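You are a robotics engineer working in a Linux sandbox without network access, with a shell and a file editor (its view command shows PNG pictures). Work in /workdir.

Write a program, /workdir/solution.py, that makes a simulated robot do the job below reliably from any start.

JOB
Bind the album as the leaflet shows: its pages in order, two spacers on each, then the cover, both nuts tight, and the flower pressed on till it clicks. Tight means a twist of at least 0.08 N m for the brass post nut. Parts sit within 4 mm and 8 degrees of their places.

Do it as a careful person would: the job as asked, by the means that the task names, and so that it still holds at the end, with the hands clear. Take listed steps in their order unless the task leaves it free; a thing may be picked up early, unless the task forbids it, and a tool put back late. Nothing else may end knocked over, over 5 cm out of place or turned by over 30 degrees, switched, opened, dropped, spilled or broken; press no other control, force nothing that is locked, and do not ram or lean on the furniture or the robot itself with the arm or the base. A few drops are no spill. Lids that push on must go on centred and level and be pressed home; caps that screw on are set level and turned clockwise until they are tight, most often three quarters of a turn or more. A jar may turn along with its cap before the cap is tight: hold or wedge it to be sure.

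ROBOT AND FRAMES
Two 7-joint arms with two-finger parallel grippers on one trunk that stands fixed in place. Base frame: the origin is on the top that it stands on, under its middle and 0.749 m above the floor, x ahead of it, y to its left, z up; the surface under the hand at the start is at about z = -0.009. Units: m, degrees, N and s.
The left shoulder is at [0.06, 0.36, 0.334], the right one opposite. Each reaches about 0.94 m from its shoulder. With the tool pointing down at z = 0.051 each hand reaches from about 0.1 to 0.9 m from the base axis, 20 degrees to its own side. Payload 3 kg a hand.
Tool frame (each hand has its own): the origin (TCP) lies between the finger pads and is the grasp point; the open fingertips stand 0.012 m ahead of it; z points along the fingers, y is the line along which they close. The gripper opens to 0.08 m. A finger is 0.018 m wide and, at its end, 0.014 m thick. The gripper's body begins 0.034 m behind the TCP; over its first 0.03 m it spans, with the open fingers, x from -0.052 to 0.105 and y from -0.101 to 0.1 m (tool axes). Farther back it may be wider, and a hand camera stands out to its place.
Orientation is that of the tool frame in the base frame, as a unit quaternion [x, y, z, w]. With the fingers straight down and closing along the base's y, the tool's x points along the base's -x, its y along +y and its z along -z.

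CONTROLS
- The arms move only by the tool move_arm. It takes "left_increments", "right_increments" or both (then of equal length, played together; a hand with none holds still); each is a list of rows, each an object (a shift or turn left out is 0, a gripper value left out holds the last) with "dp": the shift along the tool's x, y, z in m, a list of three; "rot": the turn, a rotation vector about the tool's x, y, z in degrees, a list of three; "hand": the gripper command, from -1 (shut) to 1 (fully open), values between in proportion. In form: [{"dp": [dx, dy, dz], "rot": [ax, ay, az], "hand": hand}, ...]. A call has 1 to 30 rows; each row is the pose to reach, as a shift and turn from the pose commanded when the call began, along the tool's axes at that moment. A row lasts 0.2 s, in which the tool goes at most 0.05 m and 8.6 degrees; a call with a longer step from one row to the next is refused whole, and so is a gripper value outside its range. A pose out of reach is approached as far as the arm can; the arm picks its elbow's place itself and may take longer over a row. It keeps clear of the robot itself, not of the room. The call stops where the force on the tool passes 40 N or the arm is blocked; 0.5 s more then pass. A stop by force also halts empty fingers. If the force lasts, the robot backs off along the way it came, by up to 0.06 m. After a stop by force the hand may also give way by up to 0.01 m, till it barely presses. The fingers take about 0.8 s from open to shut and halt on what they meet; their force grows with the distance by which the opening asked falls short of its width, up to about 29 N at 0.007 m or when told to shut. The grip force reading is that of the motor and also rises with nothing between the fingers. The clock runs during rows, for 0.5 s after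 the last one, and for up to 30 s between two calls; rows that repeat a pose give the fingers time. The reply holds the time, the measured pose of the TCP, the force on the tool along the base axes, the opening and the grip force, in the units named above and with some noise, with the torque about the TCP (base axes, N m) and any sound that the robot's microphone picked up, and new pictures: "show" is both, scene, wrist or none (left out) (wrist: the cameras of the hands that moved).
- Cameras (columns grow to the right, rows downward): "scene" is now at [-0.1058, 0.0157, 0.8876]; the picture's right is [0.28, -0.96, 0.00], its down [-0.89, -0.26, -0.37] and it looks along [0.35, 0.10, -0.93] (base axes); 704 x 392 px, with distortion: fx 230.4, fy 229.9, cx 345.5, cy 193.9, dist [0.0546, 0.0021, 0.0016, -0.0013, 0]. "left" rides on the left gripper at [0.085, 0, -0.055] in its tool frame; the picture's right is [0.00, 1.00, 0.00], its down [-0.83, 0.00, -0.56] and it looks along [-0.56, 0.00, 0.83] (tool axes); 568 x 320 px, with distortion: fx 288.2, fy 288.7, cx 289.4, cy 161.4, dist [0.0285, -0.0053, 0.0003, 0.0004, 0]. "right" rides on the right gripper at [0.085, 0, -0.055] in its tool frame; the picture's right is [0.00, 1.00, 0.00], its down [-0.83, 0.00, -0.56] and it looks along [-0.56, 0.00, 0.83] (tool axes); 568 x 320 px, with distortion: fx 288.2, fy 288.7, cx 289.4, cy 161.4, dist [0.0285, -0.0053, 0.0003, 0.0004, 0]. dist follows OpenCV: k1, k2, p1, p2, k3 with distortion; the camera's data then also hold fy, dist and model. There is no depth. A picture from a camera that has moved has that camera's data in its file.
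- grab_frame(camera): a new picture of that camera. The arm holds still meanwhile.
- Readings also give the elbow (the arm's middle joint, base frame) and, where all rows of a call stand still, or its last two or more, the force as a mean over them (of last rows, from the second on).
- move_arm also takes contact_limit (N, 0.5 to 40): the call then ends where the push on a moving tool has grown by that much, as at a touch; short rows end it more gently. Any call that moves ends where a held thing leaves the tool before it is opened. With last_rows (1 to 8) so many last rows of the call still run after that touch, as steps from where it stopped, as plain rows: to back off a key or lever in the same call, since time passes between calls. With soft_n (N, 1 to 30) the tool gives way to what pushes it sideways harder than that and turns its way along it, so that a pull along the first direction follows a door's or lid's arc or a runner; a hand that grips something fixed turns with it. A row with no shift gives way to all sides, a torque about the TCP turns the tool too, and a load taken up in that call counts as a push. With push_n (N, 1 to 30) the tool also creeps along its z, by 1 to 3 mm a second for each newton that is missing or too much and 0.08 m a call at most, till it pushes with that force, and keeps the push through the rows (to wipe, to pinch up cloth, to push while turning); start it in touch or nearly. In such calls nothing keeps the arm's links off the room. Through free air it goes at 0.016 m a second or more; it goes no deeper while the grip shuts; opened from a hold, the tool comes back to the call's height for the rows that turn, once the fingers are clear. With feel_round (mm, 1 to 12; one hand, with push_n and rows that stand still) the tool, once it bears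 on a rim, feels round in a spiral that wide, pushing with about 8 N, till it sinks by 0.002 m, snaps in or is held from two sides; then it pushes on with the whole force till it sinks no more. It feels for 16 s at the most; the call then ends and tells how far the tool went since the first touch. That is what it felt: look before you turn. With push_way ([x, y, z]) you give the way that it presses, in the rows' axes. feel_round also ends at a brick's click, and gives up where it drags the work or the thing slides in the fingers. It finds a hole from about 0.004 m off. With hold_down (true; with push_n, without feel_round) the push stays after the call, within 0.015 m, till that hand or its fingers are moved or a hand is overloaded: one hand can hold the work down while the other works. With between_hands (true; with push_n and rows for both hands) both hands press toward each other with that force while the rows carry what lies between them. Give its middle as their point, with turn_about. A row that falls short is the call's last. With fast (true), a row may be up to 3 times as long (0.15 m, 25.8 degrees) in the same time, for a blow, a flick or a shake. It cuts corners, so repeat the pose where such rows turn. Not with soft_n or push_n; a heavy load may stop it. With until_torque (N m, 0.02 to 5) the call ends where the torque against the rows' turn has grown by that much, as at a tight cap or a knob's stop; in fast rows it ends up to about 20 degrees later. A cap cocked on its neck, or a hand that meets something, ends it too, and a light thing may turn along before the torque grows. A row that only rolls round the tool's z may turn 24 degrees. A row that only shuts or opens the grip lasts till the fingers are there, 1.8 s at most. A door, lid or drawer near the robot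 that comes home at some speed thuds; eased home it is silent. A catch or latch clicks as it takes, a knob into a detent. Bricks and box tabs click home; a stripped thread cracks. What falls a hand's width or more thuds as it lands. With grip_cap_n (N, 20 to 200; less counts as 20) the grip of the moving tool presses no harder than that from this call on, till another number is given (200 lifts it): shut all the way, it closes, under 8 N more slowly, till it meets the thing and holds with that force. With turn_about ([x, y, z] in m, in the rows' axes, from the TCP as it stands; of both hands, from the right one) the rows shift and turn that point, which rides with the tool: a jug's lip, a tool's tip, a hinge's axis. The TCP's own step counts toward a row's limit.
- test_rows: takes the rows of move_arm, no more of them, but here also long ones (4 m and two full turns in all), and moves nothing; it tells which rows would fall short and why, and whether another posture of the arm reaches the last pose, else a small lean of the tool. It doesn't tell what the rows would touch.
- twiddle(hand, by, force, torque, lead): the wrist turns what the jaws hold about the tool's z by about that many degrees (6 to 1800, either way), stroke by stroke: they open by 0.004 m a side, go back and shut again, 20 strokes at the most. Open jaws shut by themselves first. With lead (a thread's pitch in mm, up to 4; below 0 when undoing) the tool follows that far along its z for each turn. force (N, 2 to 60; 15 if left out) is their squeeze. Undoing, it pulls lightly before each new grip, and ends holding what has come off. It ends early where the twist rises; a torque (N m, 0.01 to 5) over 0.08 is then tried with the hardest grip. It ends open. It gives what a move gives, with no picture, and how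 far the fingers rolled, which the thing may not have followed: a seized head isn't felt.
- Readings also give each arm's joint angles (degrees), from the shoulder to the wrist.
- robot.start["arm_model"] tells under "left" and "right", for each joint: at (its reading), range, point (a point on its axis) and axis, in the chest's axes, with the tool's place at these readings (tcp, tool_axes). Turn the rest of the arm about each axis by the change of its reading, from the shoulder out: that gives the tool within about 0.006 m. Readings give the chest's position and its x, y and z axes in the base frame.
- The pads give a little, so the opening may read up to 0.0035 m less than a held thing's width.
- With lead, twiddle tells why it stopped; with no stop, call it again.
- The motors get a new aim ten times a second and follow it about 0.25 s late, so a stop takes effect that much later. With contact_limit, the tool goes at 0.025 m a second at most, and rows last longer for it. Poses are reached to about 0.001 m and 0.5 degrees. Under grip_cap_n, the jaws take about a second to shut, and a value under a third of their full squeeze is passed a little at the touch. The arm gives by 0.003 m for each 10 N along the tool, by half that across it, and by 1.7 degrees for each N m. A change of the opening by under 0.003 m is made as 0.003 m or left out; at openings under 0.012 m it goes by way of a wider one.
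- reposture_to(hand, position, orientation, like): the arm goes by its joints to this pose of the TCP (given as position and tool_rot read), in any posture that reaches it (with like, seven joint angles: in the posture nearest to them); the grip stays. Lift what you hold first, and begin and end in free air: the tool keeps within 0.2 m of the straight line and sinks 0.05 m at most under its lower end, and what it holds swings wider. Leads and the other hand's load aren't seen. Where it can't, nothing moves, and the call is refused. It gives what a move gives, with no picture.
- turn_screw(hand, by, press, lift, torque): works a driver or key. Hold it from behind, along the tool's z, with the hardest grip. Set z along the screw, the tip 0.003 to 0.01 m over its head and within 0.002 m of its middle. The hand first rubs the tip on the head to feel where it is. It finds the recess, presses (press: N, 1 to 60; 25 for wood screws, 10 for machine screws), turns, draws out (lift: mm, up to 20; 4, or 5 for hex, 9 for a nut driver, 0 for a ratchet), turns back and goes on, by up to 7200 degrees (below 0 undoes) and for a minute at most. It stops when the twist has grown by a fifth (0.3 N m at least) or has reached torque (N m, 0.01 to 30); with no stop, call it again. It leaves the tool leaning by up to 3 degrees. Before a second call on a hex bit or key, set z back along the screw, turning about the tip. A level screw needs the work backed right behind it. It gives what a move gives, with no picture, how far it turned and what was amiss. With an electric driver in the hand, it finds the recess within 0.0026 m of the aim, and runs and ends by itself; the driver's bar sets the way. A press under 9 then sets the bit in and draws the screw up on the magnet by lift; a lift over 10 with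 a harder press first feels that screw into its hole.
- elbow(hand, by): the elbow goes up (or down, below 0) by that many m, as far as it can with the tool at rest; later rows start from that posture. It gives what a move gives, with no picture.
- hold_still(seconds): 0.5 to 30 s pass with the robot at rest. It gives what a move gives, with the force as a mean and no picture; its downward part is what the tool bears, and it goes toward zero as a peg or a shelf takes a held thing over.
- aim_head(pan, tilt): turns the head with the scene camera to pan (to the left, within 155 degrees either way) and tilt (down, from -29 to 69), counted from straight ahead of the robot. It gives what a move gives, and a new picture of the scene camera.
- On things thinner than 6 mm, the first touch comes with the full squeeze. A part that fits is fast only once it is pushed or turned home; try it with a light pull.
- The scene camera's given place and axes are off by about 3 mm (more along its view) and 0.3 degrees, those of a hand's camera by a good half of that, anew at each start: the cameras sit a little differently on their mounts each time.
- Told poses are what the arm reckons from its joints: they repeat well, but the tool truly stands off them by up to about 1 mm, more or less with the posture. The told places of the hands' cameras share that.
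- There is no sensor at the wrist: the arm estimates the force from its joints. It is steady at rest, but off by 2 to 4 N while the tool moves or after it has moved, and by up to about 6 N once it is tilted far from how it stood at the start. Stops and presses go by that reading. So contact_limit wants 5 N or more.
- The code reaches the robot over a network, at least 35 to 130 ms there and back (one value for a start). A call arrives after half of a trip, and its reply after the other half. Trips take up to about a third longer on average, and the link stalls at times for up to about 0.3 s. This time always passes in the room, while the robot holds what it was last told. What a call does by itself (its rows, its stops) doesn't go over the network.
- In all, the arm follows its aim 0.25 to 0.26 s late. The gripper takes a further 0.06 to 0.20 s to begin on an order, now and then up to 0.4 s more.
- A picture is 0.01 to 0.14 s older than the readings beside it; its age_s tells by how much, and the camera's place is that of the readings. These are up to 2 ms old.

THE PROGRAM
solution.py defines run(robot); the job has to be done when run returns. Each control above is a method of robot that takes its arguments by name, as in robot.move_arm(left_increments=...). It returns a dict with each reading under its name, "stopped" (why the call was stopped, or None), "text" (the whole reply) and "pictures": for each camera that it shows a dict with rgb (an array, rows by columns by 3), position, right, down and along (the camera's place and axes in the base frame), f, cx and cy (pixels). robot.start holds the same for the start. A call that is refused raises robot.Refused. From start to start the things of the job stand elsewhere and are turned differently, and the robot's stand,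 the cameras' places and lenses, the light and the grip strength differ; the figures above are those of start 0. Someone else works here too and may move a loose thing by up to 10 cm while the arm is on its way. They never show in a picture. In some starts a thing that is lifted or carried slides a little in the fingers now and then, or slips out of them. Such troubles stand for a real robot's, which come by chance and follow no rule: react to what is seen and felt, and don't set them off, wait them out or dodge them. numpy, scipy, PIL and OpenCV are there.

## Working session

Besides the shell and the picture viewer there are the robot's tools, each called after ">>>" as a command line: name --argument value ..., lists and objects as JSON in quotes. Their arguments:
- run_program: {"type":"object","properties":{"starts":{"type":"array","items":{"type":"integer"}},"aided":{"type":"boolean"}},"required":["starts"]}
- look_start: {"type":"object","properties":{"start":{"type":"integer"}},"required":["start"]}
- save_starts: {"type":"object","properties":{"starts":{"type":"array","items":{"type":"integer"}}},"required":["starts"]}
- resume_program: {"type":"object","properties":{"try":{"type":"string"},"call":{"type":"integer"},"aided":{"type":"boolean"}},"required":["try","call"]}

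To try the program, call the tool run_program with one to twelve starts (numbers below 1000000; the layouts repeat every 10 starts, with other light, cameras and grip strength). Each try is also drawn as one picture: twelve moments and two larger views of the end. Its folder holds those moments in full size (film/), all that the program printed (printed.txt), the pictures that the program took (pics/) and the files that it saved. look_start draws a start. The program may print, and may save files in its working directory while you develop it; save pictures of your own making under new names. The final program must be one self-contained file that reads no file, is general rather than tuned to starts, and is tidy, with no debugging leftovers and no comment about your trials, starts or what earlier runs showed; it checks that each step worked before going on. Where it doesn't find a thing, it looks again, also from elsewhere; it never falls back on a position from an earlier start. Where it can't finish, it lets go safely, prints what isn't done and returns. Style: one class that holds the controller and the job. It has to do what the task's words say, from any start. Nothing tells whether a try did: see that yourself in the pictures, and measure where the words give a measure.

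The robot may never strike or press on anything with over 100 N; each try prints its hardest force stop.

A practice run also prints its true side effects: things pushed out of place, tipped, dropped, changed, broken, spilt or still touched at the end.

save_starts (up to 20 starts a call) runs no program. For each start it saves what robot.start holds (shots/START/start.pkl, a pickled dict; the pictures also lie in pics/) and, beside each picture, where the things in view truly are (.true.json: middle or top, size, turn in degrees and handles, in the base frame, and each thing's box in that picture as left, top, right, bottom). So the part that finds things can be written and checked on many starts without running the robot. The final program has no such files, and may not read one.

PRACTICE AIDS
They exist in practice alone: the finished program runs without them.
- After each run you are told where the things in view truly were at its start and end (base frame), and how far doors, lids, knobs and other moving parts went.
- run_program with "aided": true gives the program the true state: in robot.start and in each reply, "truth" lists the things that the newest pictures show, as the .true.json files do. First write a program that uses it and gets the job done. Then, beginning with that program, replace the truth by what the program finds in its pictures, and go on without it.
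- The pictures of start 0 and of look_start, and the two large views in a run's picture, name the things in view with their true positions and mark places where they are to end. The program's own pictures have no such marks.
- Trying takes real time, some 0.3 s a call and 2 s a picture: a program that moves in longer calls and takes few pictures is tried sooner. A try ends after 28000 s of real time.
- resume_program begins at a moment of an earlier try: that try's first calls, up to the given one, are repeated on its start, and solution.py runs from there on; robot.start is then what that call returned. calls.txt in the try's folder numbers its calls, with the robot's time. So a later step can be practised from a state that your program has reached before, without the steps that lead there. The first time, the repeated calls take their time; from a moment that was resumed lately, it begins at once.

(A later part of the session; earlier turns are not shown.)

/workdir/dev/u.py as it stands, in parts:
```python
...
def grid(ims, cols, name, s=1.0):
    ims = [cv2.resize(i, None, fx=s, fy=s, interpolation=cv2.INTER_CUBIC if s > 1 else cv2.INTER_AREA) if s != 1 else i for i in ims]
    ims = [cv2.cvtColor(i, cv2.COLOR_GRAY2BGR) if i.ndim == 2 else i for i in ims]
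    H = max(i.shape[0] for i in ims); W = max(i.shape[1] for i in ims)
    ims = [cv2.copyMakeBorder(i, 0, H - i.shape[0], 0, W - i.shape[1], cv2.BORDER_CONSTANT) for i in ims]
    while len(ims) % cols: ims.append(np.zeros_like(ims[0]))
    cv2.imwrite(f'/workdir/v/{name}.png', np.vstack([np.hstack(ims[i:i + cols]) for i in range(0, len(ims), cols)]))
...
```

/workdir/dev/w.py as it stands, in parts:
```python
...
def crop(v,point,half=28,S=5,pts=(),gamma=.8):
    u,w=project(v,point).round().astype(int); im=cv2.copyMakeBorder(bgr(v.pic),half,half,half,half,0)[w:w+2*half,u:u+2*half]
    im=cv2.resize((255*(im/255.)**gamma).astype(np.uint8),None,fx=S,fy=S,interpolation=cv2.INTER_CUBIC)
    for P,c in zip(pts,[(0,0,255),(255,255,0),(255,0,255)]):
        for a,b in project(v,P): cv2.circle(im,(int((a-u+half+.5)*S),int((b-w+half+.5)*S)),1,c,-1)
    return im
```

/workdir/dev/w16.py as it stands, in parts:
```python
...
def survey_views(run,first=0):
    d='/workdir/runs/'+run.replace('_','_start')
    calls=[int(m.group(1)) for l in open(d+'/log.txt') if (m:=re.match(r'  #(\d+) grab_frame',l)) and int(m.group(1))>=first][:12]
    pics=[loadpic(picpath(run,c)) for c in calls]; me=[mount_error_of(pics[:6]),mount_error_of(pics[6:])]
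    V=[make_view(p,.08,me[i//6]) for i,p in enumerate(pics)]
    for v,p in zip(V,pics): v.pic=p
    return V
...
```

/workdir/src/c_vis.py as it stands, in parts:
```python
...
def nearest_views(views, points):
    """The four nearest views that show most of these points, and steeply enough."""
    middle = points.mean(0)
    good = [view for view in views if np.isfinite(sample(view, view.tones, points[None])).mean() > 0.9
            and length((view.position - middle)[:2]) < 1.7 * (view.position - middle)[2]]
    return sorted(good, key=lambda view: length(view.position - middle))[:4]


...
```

```bash
cd /workdir; for r in 58 51; do echo == $r; grep -E "^(PRINT|SURVEY cpu|PICK.*spacer|SET_DOWN)|    thing spacer" runs/022_start$r/log.txt | sed 's/  */ /g; s/ 0\. 0\. 0\. \]//' | cut -c1-130 | awk '/thing spacer/{sub(/ thing spacer /,""); printf "%s;", $0; next}{print ""; printf "%s ", $0}' | head -28; echo; done
```

```text
== 58

SURVEY cpu 68.4 table -0.0075751093496116565 board [ 342.49 -151.55 -7.58 -88.1 0. 0. ] {'left': array([ 1.6 , -1.09, -0.81]), 'ri [319.86 -32.14 -7.58 1.00;[453.47 -84.87 -7.58 1.00;[ 481.21 -160.45 -7.58 1.00;[ 489.98 -209.75 -7.58 1.00;[ 206.8 -283.3 -7.58 1.00;[ 230.1 -199.53 -7.58 1.00;[ 211.31 -241.25 -7.58 1.00;[ 220.82 -463.44 -7.58 1.00;[ 242.01 -380.53 -7.58 1.00;[ 146.87 -503.06 -7.58 1.00;
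PICK left spacer turn 0 lean 0 [ 230.1 -199.53 -9.7 270. 0. 0. ] cost 0.08 [call 68 t 139.7 cpu 94] 
PRINT Trouble with the far spacer on the pink page: the spacer slipped out of the fingers 
SURVEY cpu 48.1 table -0.009799999999999998 board [ 343.07 -151.43 -9.8 -88.09 0. 0. ] {'left': array([ 1.65, -1.1 , -0.85]), 'rig [ 334.6 -120.05 1.53 1.00;[319.73 -32.06 -9.8 1.00;[453.34 -84.8 -9.8 1.00;[ 481.08 -160.45 -9.8 1.00;[ 489.95 -209.65 -9.8 1.00;[ 206.69 -283.4 -9.8 1.00;[ 211.2 -241.29 -9.8 1.00;[ 220.97 -463.55 -9.8 1.00;[ 242.08 -380.52 -9.8 1.00;[ 147.26 -503.07 -9.8 1.00;
PICK right spacer turn 0 lean 0 [453.34 -84.8 -9.8 345. 0. 0. ] cost 0.50 [call 112 t 199.5 cpu 167] 
PICK right spacer turn 0 lean 0 [319.73 -32.06 -9.7 60. 0. 0. ] cost 0.84 [call 138 t 260.2 cpu 169] 
PICK left spacer turn 0 lean 0 [ 481.08 -160.45 -9.7 cost 0.81 [call 197 t 339.5 cpu 173] 
PICK left spacer turn 0 lean 0 [ 489.95 -209.65 -9.8 cost 1.40 [call 222 t 371.6 cpu 178] 
SET_DOWN [call 284 t 444.6 cpu 180] 
PICK left spacer turn 0 lean -15 [ 211.2 -241.29 -9.9 255. 0. 0. ] cost 0.43 [call 324 t 500.8 cpu 193] 
SET_DOWN [call 335 t 525.2 cpu 193] 
PICK left spacer turn 0 lean 0 [ 175. -175.89 -9.9 285. 0. 0. ] cost 0.19 [call 342 t 536.5 cpu 198] 
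PICK right spacer turn 0 lean 38 [ 147.26 -503.07 -9.9 300. 0. 0. ] cost 0.19 [call 367 t 568.2 cpu 209] 
SET_DOWN [call 380 t 598.3 cpu 209] 
PICK right spacer turn 0 lean 0 [ 325. -600.89 -9.9 315. 0. 0. ] cost 0.00 [call 387 t 610.6 cpu 215] 
PICK right spacer turn 0 lean 28 [ 220.97 -463.55 -9.9 330. 0. 0. ] cost 0.56 [call 446 t 685.9 cpu 227] 
SET_DOWN [call 459 t 715.0 cpu 228] 
PICK right spacer turn 0 lean 0 [ 375. -525.93 -9.9 330. 0. 0. ] cost 0.00 [call 466 t 726.8 cpu 232] 
PICK right spacer turn 0 lean 38 [ 206.69 -283.4 -9.85 cost 0.37 [call 492 t 758.7 cpu 240] 
SET_DOWN [call 503 t 779.3 cpu 240] 
PICK left spacer turn 0 lean 0 [ 175. -175.93 -9.9 255. 0. 0. ] cost 0.19 [call 510 t 790.6 cpu 243] 
SET_DOWN [call 549 t 842.2 cpu 245] 
PICK right spacer turn 0 lean 38 [ 242.08 -380.52 -9.85 315. 0. 0. ] cost 0.59 [call 586 t 889.5 cpu 250] 
SET_DOWN [call 599 t 912.2 cpu 250] 
PICK right spacer turn 0 lean 0 [ 400. -450.85 -9.9 345. 0. 0. ] cost 0.00 [call 606 t 924.5 cpu 252] 
PRINT Trouble with the near spacer on the orange page: no spacer is within reach 
SURVEY cpu 29.3 table -0.009847082321211589 board [ 342.33 -150.85 -9.85 -88.05 0. 0. ] {'left': array([ 2.24, -1.1 , -1.31]), 'ri [683.49 474.29 -9.85 0.88;

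== 51

SURVEY cpu 75.0 table -0.007776260722166575 board [342.43 -65.66 -7.78 -93.94 0. 0. ] {'left': array([-1.09, 0.23, -0.73]), 'right [ 492.23 -332.52 -7.78 1.00;[252.59 53.35 -7.78 1.00;[ 370.81 -163.41 -7.78 1.00;[ 366.74 -482.97 -7.78 1.00;[ 447.3 -109.51 -7.78 1.00;[ 204.98 -224.17 -7.78 1.00;[ 278.54 -198.19 -7.78 1.00;[ 244.09 -415.55 -7.78 1.00;[ 209.07 -521.01 -7.78 1.00;[ 206.43 -471.88 -7.78 1.00;
PICK right spacer turn 0 lean 0 [ 447.3 -109.51 -7.78 cost 0.65 [call 37 t 70.8 cpu 83] 
SET_DOWN [call 48 t 115.8 cpu 83] 
PICK left spacer turn 0 lean 0 [252.59 53.35 -7.45 270. 0. 0. ] cost 0.00 [call 89 t 180.7 cpu 90] 
PRINT Trouble with the far spacer on the pink page: the spacer is no longer where it was 
SURVEY cpu 55.9 table -0.00745 board [342.55 -65.46 -7.45 -94.27 0. 0. ] {'left': array([-0.67, 0.3 , -1.1 ]), 'right': array([ 0. [ 492.91 -331.88 -7.45 1.00;[274.95 122.53 -7.45 1.00;[ 370.35 -162.6 -7.45 1.00;[ 548.98 -392.23 -7.45 1.00;[ 366.95 -482.64 -7.45 1.00;[ 277.66 -197.45 -7.45 1.00;[ 204.17 -223.31 -7.45 1.00;[ 243.77 -414.98 -7.45 1.00;[ 209.45 -520.63 -7.45 1.00;[ 206.89 -471.28 -7.45 1.00;
PICK right spacer turn 0 lean 0 [ 370.35 -162.6 -7.45 90. 0. 0. ] cost 1.52 [call 127 t 227.4 cpu 153] 
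SET_DOWN [call 139 t 272.7 cpu 153] 
PICK left spacer turn 0 lean 0 [ 277.66 -197.45 -7.4 270. 0. 0. ] cost 0.00 [call 145 t 286.1 cpu 164] 
PICK right spacer turn 0 lean 0 [274.95 122.53 -7.45 45. 0. 0. ] cost 0.00 [call 173 t 331.6 cpu 168] 
PICK right spacer turn 0 lean 0 [200. 84.54 -7.5 435. 0. 0. ] cost 0.00 [call 235 t 417.7 cpu 173] 
PICK right spacer turn 0 lean 0 [ 548.98 -392.23 -7.5 45. 0. 0. ] cost 0.26 [call 264 t 460.5 cpu 175] 
SET_DOWN [call 310 t 520.7 cpu 177] 
PICK right spacer turn 0 lean 0 [ 366.95 -482.64 -7.5 330. 0. 0. ] cost 0.80 [call 351 t 578.9 cpu 181] 
PICK left spacer turn 0 lean -15 [ 204.17 -223.31 -7.5 270. 0. 0. ] cost 0.14 [call 386 t 626.2 cpu 188] 
SET_DOWN [call 400 t 657.0 cpu 188] 
PICK left spacer turn 0 lean 0 [ 175. -164.5 -7.5 285. 0. 0. ] cost 0.00 [call 407 t 668.7 cpu 190] 
SET_DOWN [call 452 t 732.7 cpu 193] 
PICK right spacer turn 0 lean 28 [ 209.45 -520.63 -7.5 300. 0. 0. ] cost 0.23 [call 493 t 788.1 cpu 199] 
PRINT Trouble with the far spacer on the blue page: the spacer slipped out of the fingers 
SURVEY cpu 33.9 table -0.007499999999999998 board [343.1 -64.36 -7.5 -93.69 0. 0. ] {'left': array([-0.58, 0.31, -1.13]), 'right': [ 491.67 -332.62 -7.5 1.00;[ 243.99 -415.77 -7.5 1.00;[ 207.09 -471.64 -7.5 1.00;[726.57 524.74 -7.5 0.90;
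PICK right spacer turn 0 lean 38 [ 243.99 -415.77 -7.5 cost 0.53 [call 536 t 847.5 cpu 243] 
SET_DOWN [call 547 t 891.3 cpu 243] 
PICK right spacer turn 0 lean 0 [ 400. -464.36 -7.5 630. 0. 0. ] cost 0.00 [call 554 t 902.8 cpu 245] 
PICK right spacer turn 0 lean 38 [ 207.09 -471.64 -7.46 300. 0. 0. ] cost 0.42 [call 581 t 938.4 cpu 249] 
SET_DOWN [call 593 t 960.4 cpu 249] 
PICK right spacer turn 0 lean 0 [ 375. -514.36 -7.5 330. 0. 0. ] cost 0.00 [call 600 t 973.6 cpu 250] 
```

```bash
cd /workdir; W=170 ./lg 022_58 76 86; echo; W=170 ./lg 022_51 500 512; cat dev/w.py dev/w16.py | head -80
```

```text
 #76 left {n: 1, dp: [-0.3, -0.2, -1.1]} t 151.6 [ 229.5 -198.7 3.4] F [-0.8, -0.3, -2.8] T -0.11 gap 0.0262 q [ 72 39 1 117 -1 24 -16] 
 #77 left {n: 1, hand: -1.0} t 152.6 [ 229.5 -198.6 3.3] F [-0.8, 0.0, -2.5] T -0.13 gap 0.0147 q [ 72 39 1 117 -1 24 -16] 
 #78 grab_frame left
EXAMINE [call 78 t 152.6 cpu 94]
 fit spacer [ 0.56 0. -13.2 0. 0. 0. ] d [0.56 0. 0. 0. 0. 0. ] sup 1.00/1.00 vis 0.47 med 1.07
 examine -> True
 #79 left {n: 6, dp: [0.1, -0.0, -101.9]} t 154.6 [ 229.8 -198.7 105.4] F [-0.1, -0.5, -0.7] T -0.11 gap 0.0147 q [ 71 26 2 120 -2 34 -16] 
 #80 rep left {} t 159.4 [366.5 -98.8 105. ] F [-0.9, -0.6, -2.4] T -0.11 gap 0.0 q [ 52 22 4 127 -3 32 -183] STOP stopped the held thing left the tool; the commanded pos
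PRINT Trouble with the far spacer on the pink page: the spacer slipped out of the fingers
ADD spacer [-52. 26. 11.2] [call 80 t 159.4 cpu 95]
FIND_SEATED left spacer turn 0 lean 0 [367.32 -98.59 1.4 116.91 0. 0. ] cost 0.00 0 [call 80 t 159.4 cpu 95]
 #81 rep left {} t 160.5 [367.7 -98.6 105. ] F [-2.7, -1.1, -0.9] T -0.13 gap 0.0 q [ 51 22 5 127 -3 32 -185] 
 #82 grab_frame left
 find_seated -> None
SURVEY begins
 #83 rep left {} t 165.9 [482.7 514.5 339.6] F [0.0, 1.0, -2.5] T 0.01 gap 0.0 q [-19 -17 -1 136 0 61 0] 
 #84 rep left {} t 167.8 [239.9 671.9 379.8] F [0.5, 1.7, -1.0] T 0.05 gap 0.0 q [-58 -36 -2 145 -1 70 1] 
 #85 left {n: 1, hand: 1.0} t 169.4 [239.9 672.1 379.5] F [0.2, 0.8, -1.2] T 0.04 gap 0.08 q [-58 -36 -2 145 -1 70 1] 
 #86 rep left {} t 170.8 [308. 607.8 360.2] F [-0.6, 0.5, -2.6] T 0.11 gap 0.08 q [-46 -32 0 144 0 76 0] 

 #500 grab_frame right
 fit spacer [ 210.71 -520.26 -7.5 300. 0. 0. ] d [ 0.23 -0.31 0. 0. 0. 0. ] sup 1.00/0.93 vis 1.00 med 1.17
 #501 right {cl: 9, n: 7, dp: [-13.3, 0.4, 23.5]} t 805.1 [ 210.9 -520.8 12. ] F [1.1, 0.1, -0.1] T 0.16 gap 0.0258 q [-43 14 -4 166 16 28 -2] 
 #502 right {cl: 7, n: 12, dp: [-4.8, 0.1, 10.1]} t 807.4 [ 211. -520.6 7.8] F [1.4, -0.2, 0.2] T 0.1 gap 0.0258 q [-42 15 -4 165 16 28 -2] STOP stopped in row 8 the forc
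 #503 right {n: 1, dp: [0.9, -0.1, -0.8]} t 808.2 [ 211. -519.7 8.7] F [1.3, -0.2, -0.3] T 0.0 gap 0.0258 q [-42 15 -4 166 16 28 -2] 
 #504 right {n: 1, hand: -1.0} t 809.2 [ 211. -519.6 8.7] F [1.2, -0.3, -0.2] T 0.01 gap 0.0146 q [-42 15 -4 166 16 28 -2] 
 #505 right {n: 3, dp: [14.1, -0.1, -26.5]} t 810.4 [ 210.3 -519.7 38.8] F [0.1, -0.1, -0.7] T -0.08 gap 0.0146 q [-41 7 -7 168 11 34 1] 
 #506 right {n: 4, dp: [-0.3, 0.7, -78.0]} t 811.7 [ 229.5 -551.4 107.6] F [1.2, 0.9, -0.1] T 0.04 gap 0.0 q [-42 -5 -9 163 4 50 6] STOP stopped in row 4 the held thing l
PRINT Trouble with the far spacer on the blue page: the spacer slipped out of the fingers
ADD spacer [-52. 26. 41.8] [call 506 t 811.7 cpu 200]
SURVEY begins
 #507 rep right {} t 813.8 [ 239.7 -671.4 380.9] F [1.3, -0.3, 0.7] T -0.01 gap 0.0 q [-58 -36 -1 145 -1 70 1] 
 #508 left {n: 1, hand: 1.0} t 815.0 [240.2 672.3 380.2] F [0.8, 1.0, -0.9] T -0.06 gap 0.0796 q [-58 -36 -2 145 -1 70 1] 
 #509 rep left {} t 816.4 [308. 607.7 360.2] F [-1.4, 1.0, 0.1] T 0.0 gap 0.0796 q [-46 -32 1 144 0 76 0] 
 #510 grab_frame left
 #511 rep left {} t 818.9 [405. 299.1 359.7] F [0.2, 0.2, -0.1] T 0.08 gap 0.0796 q [ 10 -31 0 144 0 76 0] 
 #512 grab_frame left
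import sys,time,glob,re,pickle
exec(''.join(open(f).read() for f in sorted(glob.glob('/workdir/src/[a-f]_*.py'))))
from u import picpath,gap_at,state,loadpic,bgr,grid
np.set_printoptions(suppress=True,linewidth=220,precision=3,legacy='1.25')
def mm(p): return np.r_[np.asarray(p[:3]) * 1000, p[3:]].round(2)
def getview(run,call):
    pic=loadpic(picpath(run,call)); h,g=gap_at(run,call); v=make_view(pic,g,state(run,call)['mount_errors'][h]); v.pic=pic; v.hand=h; return v
def logged(run,what):
    out=[];n=0
    for l in open(f'/workdir/runs/{run.replace("_","_start")}/log.txt'):
        if m:=re.match(r'  #(\d+)',l): n=int(m.group(1))
        if l.startswith('   fit '+what):
            p=np.array(re.search(r'\[(.*?)\]',l).group(1).split(),float); p[:3]/=1000; p=np.pad(p,(0,6-len(p))); out.append((n,p))
    return out
def crop(v,point,half=28,S=5,pts=(),gamma=.8):
    u,w=project(v,point).round().astype(int); im=cv2.copyMakeBorder(bgr(v.pic),half,half,half,half,0)[w:w+2*half,u:u+2*half]
    im=cv2.resize((255*(im/255.)**gamma).astype(np.uint8),None,fx=S,fy=S,interpolation=cv2.INTER_CUBIC)
    for P,c in zip(pts,[(0,0,255),(255,255,0),(255,0,255)]):
        for a,b in project(v,P): cv2.circle(im,(int((a-u+half+.5)*S),int((b-w+half+.5)*S)),1,c,-1)
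    return im
from w import *
def survey_views(run,first=0):
    d='/workdir/runs/'+run.replace('_','_start')
    calls=[int(m.group(1)) for l in open(d+'/log.txt') if (m:=re.match(r'  #(\d+) grab_frame',l)) and int(m.group(1))>=first][:12]
    pics=[loadpic(picpath(run,c)) for c in calls]; me=[mount_error_of(pics[:6]),mount_error_of(pics[6:])]
    V=[make_view(p,.08,me[i//6]) for i,p in enumerate(pics)]
    for v,p in zip(V,pics): v.pic=p
    return V
if __name__=='__main__':
    V=survey_views('019_46'); ims=[]
    for P in (level((.3452,.2952,-.0096)),level((.220,.6318,-.0096))):
        for v in nearest_views(V,on(P,outline_of('spacer')[:,:3]*2)):
            p,s=judge(v,'spacer',P,.0007); f=ring_tone(v,raised(p,.008),.0053); print(s,f,ring_tone(v,raised(p,.008),.001)-f); ims.append(crop(v,P[:3],20,4))
    grid(ims,8,'a')
```

```bash
cd /workdir; W=200 ./lg 022_52 668 692
```

```text
 #668 right {n: 1, dp: [0.8, -0.3, -1.1]} t 941.9 [ 339. -129.3 12.6] F [-2.5, 1.2, 0.2] T -0.14 gap 0.0325 q [ 39 20 0 159 -3 1 -3] 
 #669 right {n: 1, hand: -1.0} t 942.8 [ 339.1 -129.3 12.7] F [-2.4, 1.1, 0.4] T -0.13 gap 0.0208 q [ 39 20 0 159 -3 1 -3] 
 #670 grab_frame right
EXAMINE [call 670 t 942.8 cpu 152]
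 fit nut [ -0.46 -0.08 -13.2 0. 0. 0. ] d [-0.46 -0.08 0. 0. 0. 0. ] sup 1.00/0.35 vis 0.57 med 0.35
 fit nut [ -0.19 -0.08 -13.2 0. -2.39 0. ] d [ 0.27 0. 0. 0. -2.39 0. ] sup 1.00/0.47 vis 0.57 med 0.38
 examine -> True
 #671 right {n: 6, dp: [0.1, -0.0, -101.5]} t 944.8 [ 337.8 -129. 114.3] F [-0.9, -2.7, -1.1] T -0.18 gap 0.0208 q [ 36 -3 4 163 0 20 -6] 
 #672 rep right {} t 949.7 [342.3 221.8 114.7] F [-1.2, 0.5, 0.5] T -0.08 gap 0.0208 q [ 61 33 3 105 -3 42 -181] 
 #673 right {n: 3, dp: [-0.0, 50.0, -0.0]} t 950.9 [388.6 201.4 114. ] F [-1.7, 0.5, 0.3] T -0.04 gap 0.0208 q [ 56 34 4 104 -3 42 -185] 
 #674 grab_frame right
 #675 right {n: 3, dp: [0.1, -50.6, -0.6]} t 952.1 [341.5 222.5 114.9] F [-0.4, -0.2, 0.0] T -0.08 gap 0.0208 q [ 61 33 3 105 -3 42 -181] 
 #676 grab_frame right
EXAMINE [call 676 t 952.1 cpu 152]
 fit nut [ -0.97 -0.42 -13.2 0. 0. 0. ] d [-0.51 -0.33 0. 0. 0. 0. ] sup 1.00/0.94 vis 0.57 med 0.61
 fit nut [ -0.51 -0.42 -13.2 0. -3.17 0. ] d [ 0.46 0. 0. 0. -3.17 0. ] sup 1.00/1.00 vis 0.57 med 0.74
 examine -> True
 fit any [343.01 222.33 69.05 -88.48 0. 0. ] d [ 0.74 0.26 0.35 -0. 0. 0. ] sup 1.00/1.00 vis 1.00 med 0.94
SET_ON [ 343.01 222.33 68.7 -113.48 0. 0. ] [call 676 t 952.1 cpu 152]
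 #677 right {n: 3, dp: [-0.5, 1.9, 21.0]} t 953.5 [343.5 221.2 94.3] F [-1.3, -1.2, 1.1] T -0.13 gap 0.0208 q [ 61 35 3 105 -3 39 -180] 
 #678 right {n: 1, dp: [-0.1, -0.5, 5.4]} t 954.2 [343.3 221.3 88.4] F [-2.1, 0.9, 0.0] T -0.09 gap 0.0208 q [ 61 36 3 105 -3 39 -180] 
 #679 right {n: 1, dp: [-0.2, -0.3, 3.5]} t 955.0 [342.4 221.4 85.3] F [-2.9, 0.2, 1.1] T -0.13 gap 0.0208 q [ 60 36 4 105 -3 39 -181] 
 #680 right {cl: 7, n: 10, dp: [0.1, 0.7, 9.9]} t 957.4 [343.2 221.4 80.8] F [-2.2, -0.4, 2.9] T -0.01 gap 0.0208 q [ 60 37 4 104 -3 39 -180] STOP stopped in row 9 the force on the tool changed by as 
 #681 grab_frame right
EXAMINE [call 681 t 957.4 cpu 152]
 fit nut [ -0.75 0.33 -13.2 0. 0. 0. ] d [0.22 0.75 0. 0. 0. 0. ] sup 1.00/0.59 vis 0.57 med 0.63
 fit nut [ 0.57 0.33 -13.2 0. -8.12 0. ] d [ 1.32 -0. 0. 0. -8.12 0. ] sup 1.00/0.94 vis 0.57 med 0.74
 examine -> False
PRINT Trouble with the far nut: the nut has slid in the fingers
 #682 right {n: 2, dp: [-0.1, -0.1, -33.4]} t 958.5 [342.7 220.8 114.2] F [-3.2, -0.4, -3.8] T -0.11 gap 0.0208 q [ 60 33 4 106 -4 42 -180] 
SET_DOWN [call 682 t 958.5 cpu 152]
 #683 rep right {} t 960.9 [282. 116.2 174.2] F [-0.1, 1.2, -2.4] T -0.12 gap 0.0208 q [ 58 10 7 132 -3 38 -178] 
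 #684 rep right {} t 962.2 [149.4 169.3 114.3] F [1.4, -0.7, -1.3] T 0.1 gap 0.0208 q [ 77 19 3 130 -2 31 -158] 
 #685 right {n: 3, dp: [-0.2, 0.1, 71.9]} t 963.5 [150.5 171.7 72.8] F [-1.1, -1.0, 4.9] T -0.09 gap 0.0206 q [ 76 25 4 129 -4 27 -157] STOP stopped in row 3 the force on the tool passed its limit at 
 #686 right {cl: 9, n: 15, dp: [-2.8, 0.3, 57.4]} t 964.6 [150.6 172. 72.7] F [-0.8, -0.8, 3.5] T -0.17 gap 0.0206 q [ 76 25 4 129 -4 26 -157] STOP stopped in row 3 the force on the tool changed by as
 #687 right {cl: 7, n: 30, dp: [-3.4, 0.6, 63.3]} t 965.8 [150.4 172.2 72.7] F [-1.4, -1.7, 1.9] T -0.13 gap 0.0206 q [ 76 25 4 129 -4 26 -157] STOP stopped in row 3 the force on the tool changed by a
LET_GO [call 687 t 965.8 cpu 153]
 #688 right {n: 1, hand: -0.2} t 966.8 [150.3 172.2 72.5] F [-0.7, -0.5, 0.2] T -0.13 gap 0.0317 q [ 76 25 4 129 -4 26 -157] 
 #689 right {n: 3, dp: [0.0, -0.1, -41.7]} t 967.9 [149.3 172.3 114.5] F [-1.3, -1.6, -2.5] T -0.12 gap 0.0317 q [ 74 19 6 130 -4 31 -157] 
ADD nut [-52. 26. 63.] [call 689 t 967.9 cpu 153]
PICK right nut turn 0 lean 0 [150. 169.39 -0.8 495. 0. 0. ] cost 0.22 [call 689 t 967.9 cpu 154]
 #690 rep right {} t 971.8 [210.5 65.3 174.4] F [-1.7, 0.8, 0.1] T -0.18 gap 0.0317 q [ 74 -1 -4 146 0 34 -67] 
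 #691 rep right {} t 973.1 [150.2 169.3 114.1] F [-1.9, -1.0, 0.1] T -0.12 gap 0.0317 q [ 79 19 1 130 -1 31 -54] 
 #692 right {n: 1, hand: -0.2} t 973.9 [150.2 169.1 114.1] F [-2.0, -1.0, 0.2] T -0.11 gap 0.0317 q [ 79 19 1 130 -1 31 -54] 
```

```bash
cd /workdir; grep -h "^  #813 " runs/022_start50/log.txt | sed 's/.*STOP//'; grep -h "^  #578 " runs/022_start66/log.txt | sed 's/.*STOP//'; W=150 ./lg 022_66 572 580;  W=150 ./lg 022_50 812 815; W=150 ./lg 022_55 908 919; grep -h "^  #918 " runs/022_start55/log.txt | sed 's/.*TEXT//'
```

```text
 stopped in row 7 (right hand): the force on the tool passed its limit at 40 N (the readings are from after the stop); the commanded pose is now the measured one
 stopped in row 1 (right hand): the force on the tool passed its limit at 40 N (the readings are from after the stop); the commanded pose is now the measured one
 #572 right {n: 3, dp: [-7.9, -0.2, -28.9]} t 875.4 [344.9 294.4 36.9] F [0.3, 1.2, -0.5] T -0.07 gap 0.0143 q [ 48 52 19 90 0 35 -75] 
 #573 right {n: 4, dp: [-0.4, -0.1, -72.4]} t 876.8 [357.8 280.7 106.6] F [-0.8, 1.2, 0.4] T 0.02 gap 0.0143 q [ 45 44 21 94 1 40 -75] 
SET_DOWN [call 573 t 876.8 cpu 220]
 #574 rep right {} t 880.1 [316.2 117.9 107.2] F [-0.5, 2.8, 0.5] T -0.22 gap 0.0143 q [ 64 19 -2 139 0 8 1] 
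 #575 right {n: 3, dp: [0.7, 0.3, 72.4]} t 881.3 [324.9 133.3 37. ] F [1.0, 2.3, 1.7] T -0.06 gap 0.0143 q [ 63 32 -1 132 0 1 2] 
 #576 right {cl: 9, n: 7, dp: [6.6, 0.1, 26.1]} t 883.2 [324.5 133.4 9.7] F [-0.5, 1.2, -0.1] T 0.03 gap 0.0143 q [ 63 36 -1 131 0 -2 2] 
 #577 right {cl: 7, n: 6, dp: [1.0, -0.3, 5.5]} t 885.0 [325.9 135.1 6.9] F [-1.0, 2.5, 5.2] T 0.0 gap 0.0143 q [ 63 37 -1 130 0 -2 2] 
LET_GO [call 577 t 885.0 cpu 221]
 #578 right {n: 1, hand: -0.4} t 885.9 [326. 135.1 5.9] F [-0.6, 1.2, 0.9] T -0.08 gap 0.0231 q [ 63 37 -1 130 0 -2 2] STOP stopped in row 1 the force
 #579 right {n: 3, dp: [-7.9, -0.0, -28.9]} t 887.0 [325.9 134.5 36. ] F [1.1, 3.0, 0.4] T -0.14 gap 0.0231 q [ 63 32 -1 132 0 1 2] 
 #580 right {n: 4, dp: [-0.5, 0.2, -73.3]} t 888.3 [315.9 118.1 106.9] F [2.3, 1.9, 0.5] T -0.15 gap 0.0231 q [ 64 19 -2 139 0 7 2] 
PICK left spacer turn 0 lean 0 [325. 133.68 -8.1 315. 0. 0. ] cost 0.00 [call 580 t 888.3 cpu 221]
 #812 right {cl: 9, n: 7, dp: [-1.0, -0.3, 26.9]} t 1309.2 [250.2 -65.8 12.4] F [-0.7, 1.7, -1.9] T 0.0 gap 0.0325 q [ 57 20 0 161 -4 -1 15] 
 #813 right {cl: 7, n: 11, dp: [-0.0, -0.1, 10.6]} t 1311.2 [250.2 -65.5 8.7] F [-0.5, 1.4, -1.8] T -0.18 gap 0.0325 q [ 57 20 0 161 -4 -1 15] STOP st
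 #814 right {n: 1, dp: [0.1, -0.3, -1.1]} t 1312.0 [250.3 -65.5 9.4] F [-0.8, 1.0, -2.1] T -0.21 gap 0.0325 q [ 57 20 0 161 -4 -1 15] 
 #815 right {n: 1, hand: -1.0} t 1313.1 [250.3 -65.5 9.4] F [-0.8, 1.1, -1.9] T -0.2 gap 0.0205 q [ 57 20 0 161 -4 -1 15] 
 #908 grab_frame right
EXAMINE [call 908 t 1489.8 cpu 243]
 fit any [ 0.18 0.06 -13.1 -0.59 0. 0. ] d [ 0.07 0.05 0. -1.06 0. 0. ] sup 1.00/0.53 vis 0.71 med 0.44
 examine -> True
 set_on -> 0.004560371099946961
LET_GO [call 908 t 1489.8 cpu 243]
 #909 right {n: 1, hand: -0.1} t 1491.9 [326.2 -85.6 71.7] F [-0.4, -2.1, -1.0] T 0.29 gap 0.0346 q [ 28 9 16 158 -10 13 -126] 
 #910 right {n: 2, dp: [0.0, 0.1, -38.5]} t 1492.8 [325.7 -86. 106.9] F [-0.3, -0.4, 0.4] T 0.03 gap 0.0346 q [ 26 1 20 160 -1 20 -133] 
FIND_SEATED right flower turn 0 lean 0 [ 326.55 -86.26 58.16 -180.17 0. 0. ] cost 0.00 0 [call 910 t 1492.8 cpu 243]
 #911 rep right {} t 1494.2 [327. -86.8 110.1] F [-0.8, 0.8, -0.4] T 0.04 gap 0.0346 q [ 26 0 20 160 0 20 -134] 
 #912 right {n: 3, dp: [-0.0, -50.0, -0.0]} t 1495.3 [326.9 -36.5 109.8] F [-1.2, -1.6, 0.1] T 0.17 gap 0.0346 q [ 28 6 21 153 -6 22 -126] 
 #913 grab_frame right
 #914 right {n: 3, dp: [0.1, 50.3, -0.1]} t 1496.6 [327.3 -86.8 110.2] F [-1.1, -1.1, -0.2] T -0.03 gap 0.0346 q [ 25 0 20 160 0 20 -134] 
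 #915 grab_frame right
 fit flower [ 327.34 -85.2 60.24 -180.22 0. 0. ] d [ 0.79 1.06 2.08 -0.05 0. 0. ] sup 0.96/0.93 vis 1.00 med 1.97
PRESS_FLOWER right flower turn 0 lean 0 [ 326.55 -86.26 58.16 -180.17 0. 0. ] cost 0.00 [ 327.34 -85.2 60.24 -180.22 0. 0. ] [call 915 t 1496.6 cpu 24
 #916 right {n: 1, hand: -1.0} t 1497.9 [327.2 -86.5 110.2] F [-1.0, -1.2, -0.2] T -0.03 gap 0.0 q [ 25 0 20 159 0 20 -133] 
 #917 right {n: 4, dp: [0.1, -1.4, 25.0]} t 1499.3 [327.6 -85.2 85.1] F [-0.8, -0.8, 0.5] T 0.1 gap 0.0 q [ 25 6 19 159 -7 16 -128] 
 #918 right {cl: 30, n: 28, dp: [-0.3, -0.0, 21.9]} t 1504.1 [328.3 -84.2 78.3] F [-2.3, 0.3, 4.5] T 0.1 gap 0.0004 q [ 26 8 17 158 -11 14 -126] TEXT 
 #919 right {n: 2, dp: [0.2, -0.1, -31.9]} t 1505.0 [327.7 -84.8 109. ] F [-0.8, -0.2, -0.5] T -0.06 gap 0.0 q [ 24 1 21 159 -2 20 -132] 
 heard: snap | stopped in row 21 (right hand): the force on the tool passed its limit at 59 N (the readings are from after the stop); the commanded pose is now the measured one STOP stopped in row 21 (right hand): the force on the tool passed its limit at 59 N (the readings are from after the stop); the commanded pose is now the measured one
```

```bash
cd /workdir/dev; cat > w17.py <<'EOF'
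from w16 import *
ims=[]
V=survey_views('022_58',83)
P=np.array([.3346,-.120,.0015])
for v in nearest_views(V,P[None]): ims.append(crop(v,P,50,3))
V=survey_views('022_51',507)
P=np.array([.22,-.535,-.0075])
for v in nearest_views(V,P[None]): ims.append(crop(v,P,75,2))
grid(ims,4,'a')
EOF
OMP_NUM_THREADS=1 python3 w17.py
```

```text
(no output)
```

View /workdir/v/a.png

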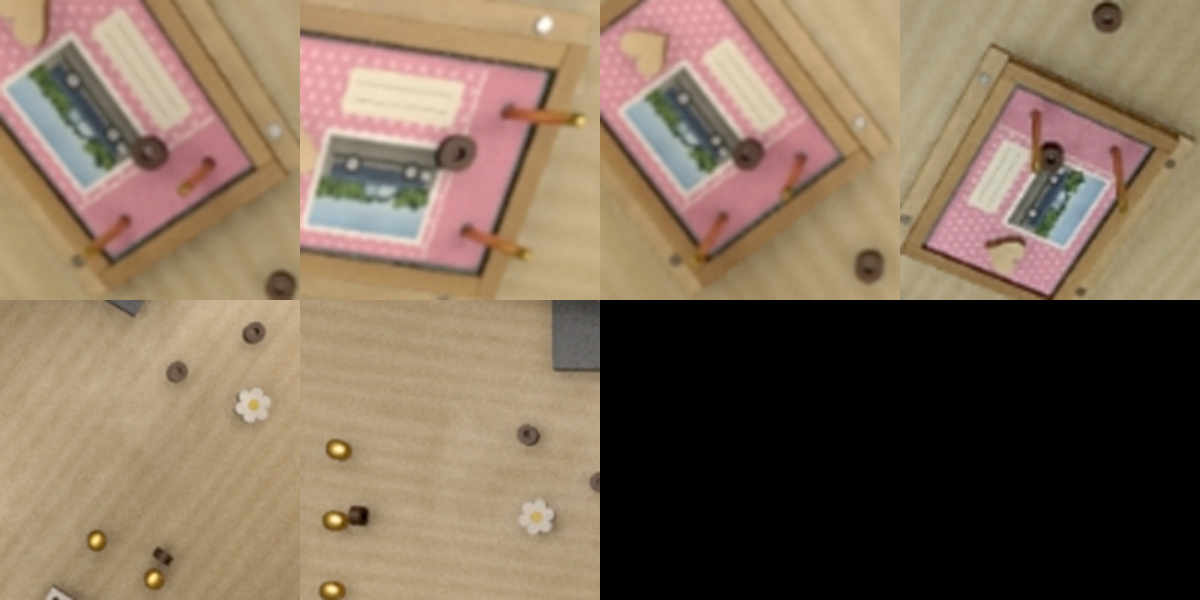

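```bash
cd /workdir; grep -h -oE "the [a-z]+ (slipped out|has slid)" runs/0{0,1,2}*/log.txt 2>/dev/null | sort | uniq -c; for f in runs/015*/log.txt runs/022*/log.txt; do awk -v f=${f:5:11} '/^PICK/{n++; k=$3; l=$7} /left the tool/{match($0,/t [0-9.]+ \[[^]]*\]/); printf "%s pick#%d %s lean %s %s %s\n", f, n, k, l, $2, substr($0,RSTART,RLENGTH)} END{}' $f; done; grep -c "^PICK" runs/022*/log.txt | cut -d: -f2 | xargs
```

```text
      2 the blue slipped out
      2 the cover slipped out
      1 the flower slipped out
      2 the nut has slid
      2 the orange slipped out
      3 the pink slipped out
      8 the spacer has slid
      7 the spacer slipped out
      6 the yellow slipped out
015_start30 pick#5 yellow lean -15 move_arm t 249.8 [ 58.9 146.2  93. ]
015_start32 pick#2 pink lean 0 move_arm t 141.9 [388.5 392.5  83.9]
015_start39 pick#4 spacer lean 0 reposture_to t 232.0 [286.9 -48.7 107.9]
015_start39 pick#33 flower lean -25 move_arm t 1734.8 [ 205.1 -538.5   36.5]
015_start46 pick#3 pink lean 0 move_arm t 177.6 [411.  710.6  73.6]
022_start51 pick#17 spacer lean 28 move_arm t 811.7 [ 229.5 -551.4  107.6]
022_start53 pick#13 blue lean 0 move_arm t 579.5 [197.1  60.7  99.3]
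022_start53 pick#18 orange lean 0 move_arm t 834.2 [443.7 406.6  84.9]
022_start53 pick#23 spacer lean 0 move_arm t 1068.6 [173.9 171.1 106.3]
022_start54 pick#5 spacer lean 56 move_arm t 266.5 [289.9  53.2  78.9]
022_start54 pick#17 blue lean 0 move_arm t 853.7 [179.7 657.9 108.9]
022_start54 pick#21 orange lean 15 reposture_to t 1057.6 [362.7 450.5 110.9]
022_start54 pick#26 cover lean 0 move_arm t 1287.9 [413.6  16.3  68.7]
022_start55 pick#1 spacer lean 0 reposture_to t 113.4 [493.7  39.8 112.1]
022_start55 pick#25 cover lean 0 move_arm t 1002.7 [219.9  11.   78.3]
022_start58 pick#2 spacer lean 0 reposture_to t 159.4 [366.5 -98.8 105. ]
022_start59 pick#5 yellow lean 0 move_arm t 275.4 [172.1 -59.8  87.9]
022_start59 pick#21 spacer lean -15 move_arm t 887.4 [ 181.3 -210.4  113.7]
022_start64 pick#7 yellow lean 52 move_arm t 387.5 [221.8 396.4  74. ]
022_start66 pick#4 pink lean 0 move_arm t 260.2 [409.8 711.4  69.5]
29 26 29 32 33 30 28 24 22 32 28 24
```

```bash
cd /workdir; for f in runs/022*/log.txt; do grep -B7 "has slid" $f | grep -E "fit|#|PRINT" | sed "s/'//g; s/move_arm //; s/TEXT.*//; s/  */ /g" | cut -c1-120 | tail -4 | sed "s/^/${f:14:2}/"; done
```

```text
50 #735 grab_frame right
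50 fit nut [ -5.97 0.22 -13.3 0. 0. 0. ] d [-5.65 1.02 0. 0. 0. 0. ] sup 1.00/0.67 vis 0.60 med 0.61
50 fit nut [ -6.61 0.22 -13.3 0. 5.59 0. ] d [-0.64 -0. 0. 0. 5.59 0. ] sup 1.00/1.00 vis 0.60 med 0.66
50PRINT Trouble with the far nut: the nut has slid in the fingers
51 #1039 right {n: 3, dp: [0.0, 50.2, -0.5], rot: [-0.3, -0.2, 0.3]} t 1748.0 [320.4 -11.4 108. ] F [-0.8, -0.8, 0.8] T 0.
51 #1040 grab_frame right
51 fit spacer [ 15.32 -0.03 -13.1 0. 0. 0. ] d [11.78 0.29 0. 0. 0. 0. ] sup 0.81/0.75 vis 0.53 med 1.27
51PRINT Trouble with the near spacer on the orange page: the spacer has slid in the fingers
52 #681 grab_frame right
52 fit nut [ -0.75 0.33 -13.2 0. 0. 0. ] d [0.22 0.75 0. 0. 0. 0. ] sup 1.00/0.59 vis 0.57 med 0.63
52 fit nut [ 0.57 0.33 -13.2 0. -8.12 0. ] d [ 1.32 -0. 0. 0. -8.12 0. ] sup 1.00/0.94 vis 0.57 med 0.74
52PRINT Trouble with the far nut: the nut has slid in the fingers
53 #647 right {n: 2, dp: [0.4, -49.4, -0.3], rot: [0.0, 0.0, 0.0]} t 1045.7 [373.5 296.8 106.8] F [-2.0, -1.1, -0.9] T -0.
53 #648 grab_frame right
53 fit spacer [ -2.1 -0.02 -13.5 0. 0. 0. ] d [-2.62 -0.11 0. 0. 0. 0. ] sup 1.00/1.00 vis 0.47 med 1.29
53PRINT Trouble with the far spacer on the orange page: the spacer has slid in the fingers
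54 #445 right {contact_limit: 7, n: 10, dp: [0.3, 0.1, 9.5], rot: [-0.3, 0.3, -0.2]} t 736.8 [376.6 293.1 73.3] F [1.2, 0.
54 #446 grab_frame right
54 fit spacer [ -2.1 0.16 -13.5 0. 0. 0. ] d [-3.26 0.04 0. 0. 0. 0. ] sup 1.00/1.00 vis 0.47 med 1.19
54PRINT Trouble with the far spacer on the green page: the spacer has slid in the fingers
55 #391 right {n: 2, dp: [-0.5, 49.8, 0.5], rot: [0.0, -0.0, 0.4]} t 592.4 [322.4 5.2 110.2] F [-0.7, -0.3, -0.1] T -0.08 
55 #392 grab_frame right
55 fit spacer [ -1.27 -0.3 -13. 0. 0. 0. ] d [-2.01 -0.23 0. 0. 0. 0. ] sup 1.00/1.00 vis 0.47 med 0.87
55PRINT Trouble with the near spacer on the green page: the spacer has slid in the fingers
```

```bash
cd /workdir; for f in runs/022*/log.txt; do grep -h "contact_limit': 30" $f | grep -oE "heard: [a-z]+|STOP stopped in row [0-9]+" | xargs; done; cat dev/u.py | head -60; cat dev/mock.py
```

```text
heard: snap STOP stopped in row 25


heard: snap STOP stopped in row 26
heard: snap STOP stopped in row 28
heard: snap STOP stopped in row 21
heard: snap STOP stopped in row 19
heard: snap STOP stopped in row 25

heard: snap STOP stopped in row 25
heard: snap STOP stopped in row 22

import pickle, numpy as np, cv2, json, glob
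def ld(run, n):
    return pickle.load(open(glob.glob(f'/workdir/runs/{run}*/{n}.pkl')[0], 'rb'))
def bgr(p): return np.ascontiguousarray(p['rgb'][..., ::-1])
def grid(ims, cols, name, s=1.0):
    ims = [cv2.resize(i, None, fx=s, fy=s, interpolation=cv2.INTER_CUBIC if s > 1 else cv2.INTER_AREA) if s != 1 else i for i in ims]
    ims = [cv2.cvtColor(i, cv2.COLOR_GRAY2BGR) if i.ndim == 2 else i for i in ims]
    H = max(i.shape[0] for i in ims); W = max(i.shape[1] for i in ims)
    ims = [cv2.copyMakeBorder(i, 0, H - i.shape[0], 0, W - i.shape[1], cv2.BORDER_CONSTANT) for i in ims]
    while len(ims) % cols: ims.append(np.zeros_like(ims[0]))
    cv2.imwrite(f'/workdir/v/{name}.png', np.vstack([np.hstack(ims[i:i + cols]) for i in range(0, len(ims), cols)]))
def proj(p, X):
    X = np.asarray(X, float) - p['position']
    z = X @ p['along']; x = X @ p['right'] / z; y = X @ p['down'] / z
    k1, k2, p1, p2, k3 = p['dist']; r2 = x * x + y * y
    g = 1 + k1 * r2 + k2 * r2 ** 2 + k3 * r2 ** 3
    return np.stack([p['f'] * (x * g + 2 * p1 * x * y + p2 * (r2 + 2 * x * x)) + p['cx'], p['fy'] * (y * g + p1 * (r2 + 2 * y * y) + 2 * p2 * x * y) + p['cy']], -1)
def ray(p, uv):
    K = np.array([[p['f'], 0, p['cx']], [0, p['fy'], p['cy']], [0, 0, 1]])
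    q = cv2.undistortPoints(np.array(uv, float).reshape(-1, 1, 2), K, np.array(p['dist'], float)).reshape(-1, 2)
    return q[:, :1] * p['right'] + q[:, 1:] * p['down'] + p['along']
def onz(p, uv, z):
    d = ray(p, uv); return p['position'] + d * ((z - p['position'][2]) / d[:, 2:])
def ortho(p, c, yaw, w, h, res):
    a = np.radians(yaw); ex = np.array([np.cos(a), np.sin(a), 0]); ey = np.array([-np.sin(a), np.cos(a), 0])
    u = np.arange(-w / 2, w / 2 + 1e-9, res); v = -np.arange(-h / 2, h / 2 + 1e-9, res)
    X = np.array(c) + u[None, :, None] * ex + v[:, None, None] * ey
    m = proj(p, X).astype(np.float32)
    return cv2.remap(bgr(p), m[..., 0], m[..., 1], cv2.INTER_CUBIC)
def loadpic(path):
    d = json.load(open(path[:-4] + '.json'))
    d = {k: (np.array(v) if isinstance(v, list) else v) for k, v in d.items()}
    d['rgb'] = cv2.imread(path)[..., ::-1].copy()
    return d
def picpath(run, call):
    import os,re
    d=f'/workdir/runs/{run.replace("_","_start")}'
    calls=[int(m.group(1)) for l in open(d+'/log.txt') if (m:=re.match(r'  #(\d+) grab_frame',l))]
    fs=sorted([f for f in glob.glob(d+'/pics/*.png') if 'scene' not in f and not os.path.basename(f).startswith('000')],key=lambda f:int(os.path.basename(f).split('_')[0]))
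    return fs[len(fs)-len(calls)+calls.index(call)]
def gap_at(run, call):
    import re
    g={}
    for l in open(f'/workdir/runs/{run.replace("_","_start")}/log.txt'):
        m=re.match(r'  #(\d+) (\w+) (left|right)',l)
        if not m: continue
        if int(m.group(1))==call: return m.group(3),g.get(m.group(3),.08)
        k=re.search(r' gap ([0-9.]+)',l)
        if k: g[m.group(3)]=float(k.group(1))
def state(run, call=10**9):
    fs=glob.glob(f'/workdir/runs/{run.replace("_","_start")}/state_*.pkl'); n=lambda f:int(f.split('_')[-1][:-4])
    return pickle.load(open(max([f for f in fs if n(f)<=call] or [min(fs,key=n)],key=n),'rb'))
import sys,time,glob,pickle
exec(''.join(open(f).read() for f in sorted(glob.glob('/workdir/src/[a-f]_*.py'))))
import tv
np.set_printoptions(suppress=True,linewidth=220,precision=3,legacy='1.25')
class R:
    class Refused(Exception): pass
    start={}
def judge(view,kind,pose,doubt=0): return pose,1.0
def find_pins(views,rough,tips,h): return rough
class Mock(AlbumBinder):
    def __init__(s,L,jit=0):
        AlbumBinder.__init__(s,R); s.q={h:PARKED for h in HANDS}; s.g={h:.08 for h in HANDS}; s.n=0; s.nrep=0; s.out=[]
        T=tv.truth(L); s.board=[p for k,p in T if k=='board'][0].astype(float)
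        lf=[p for k,p in T if k=='leaflet']; lf=lf[0] if lf else shifted(s.board,(0,.25,0))
        lf=lf.copy(); lf[3]=wrap(lf[3]+90,90)-90
        s.room=MAST+surroundings(s.board,lf); s.things=[SimpleNamespace(kind=k,pose=p,score=1) for k,p in T if k not in('board','leaflet')]
        if L==9: s.things.append(SimpleNamespace(kind='flower',pose=level((.2,-.6,0)),score=1))
        s.reading={'text':'click','stopped':None}
    def joints(s,h): return s.q[h]
    def tool(s,h): o,a=link_frames(h,s.q[h]); return o[0,7],a[0,7]
    def gap(s,h): return s.g[h]
    def look(s,h): return None
    def unfold(s): pass
    def survey(s): s.clear_album()
    def find_seated(s,d,rise): s.go_to(d); s.look_twice(d.hold.hand); return d.pose
    def set_on(s,aim): s.clicked=True; s.carry(aim); return .006
    def confirm(s,views,kind,pose,doubt): s.kind=kind; return pose
    def note_table(s,v): pass
    def examine(s,v): return True
    def set_gap(s,h,g): s.g[h]=g or GRIPS[s.kind][0]-.001
    def command(s,c,**k):
        if c=='twiddle': s.out.append(str(s.q[k['hand']].round().astype(int))); return 'twist'
        s.nrep+=1; s.q[k['hand']]=np.array(k['like'])
    def glide(s,h,p,axes=None,step=0,**o):
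        p0,a0=s.tool(h); axes=a0 if axes is None else axes; p=p.copy(); p[2]=max(p[2],.012)
        for x in np.linspace(p0,p,4)[1:]: s.q[h]=follow(h,s.q[h][None],x,axes)[0]
    def pick(s,way):
        s.out.append(f"{way.hold.kind[:3]}:{way.hold.hand[0]}{way.hold.turn if way.hold.turn else ''}{'/%d'%way.hold.lean if way.hold.lean else ''}({way.cost:.1f})"); AlbumBinder.pick(s,way)
    def set_down(s,w): s.out.append('>'); AlbumBinder.set_down(s,w)
if __name__=='__main__':
  for L in map(int,sys.argv[1:]):
    t=time.time(); m=Mock(L); m.bind(); print('L',L,'cpu %.0f'%(time.time()-t),'rep',m.nrep,' '.join(m.out),flush=True)
```

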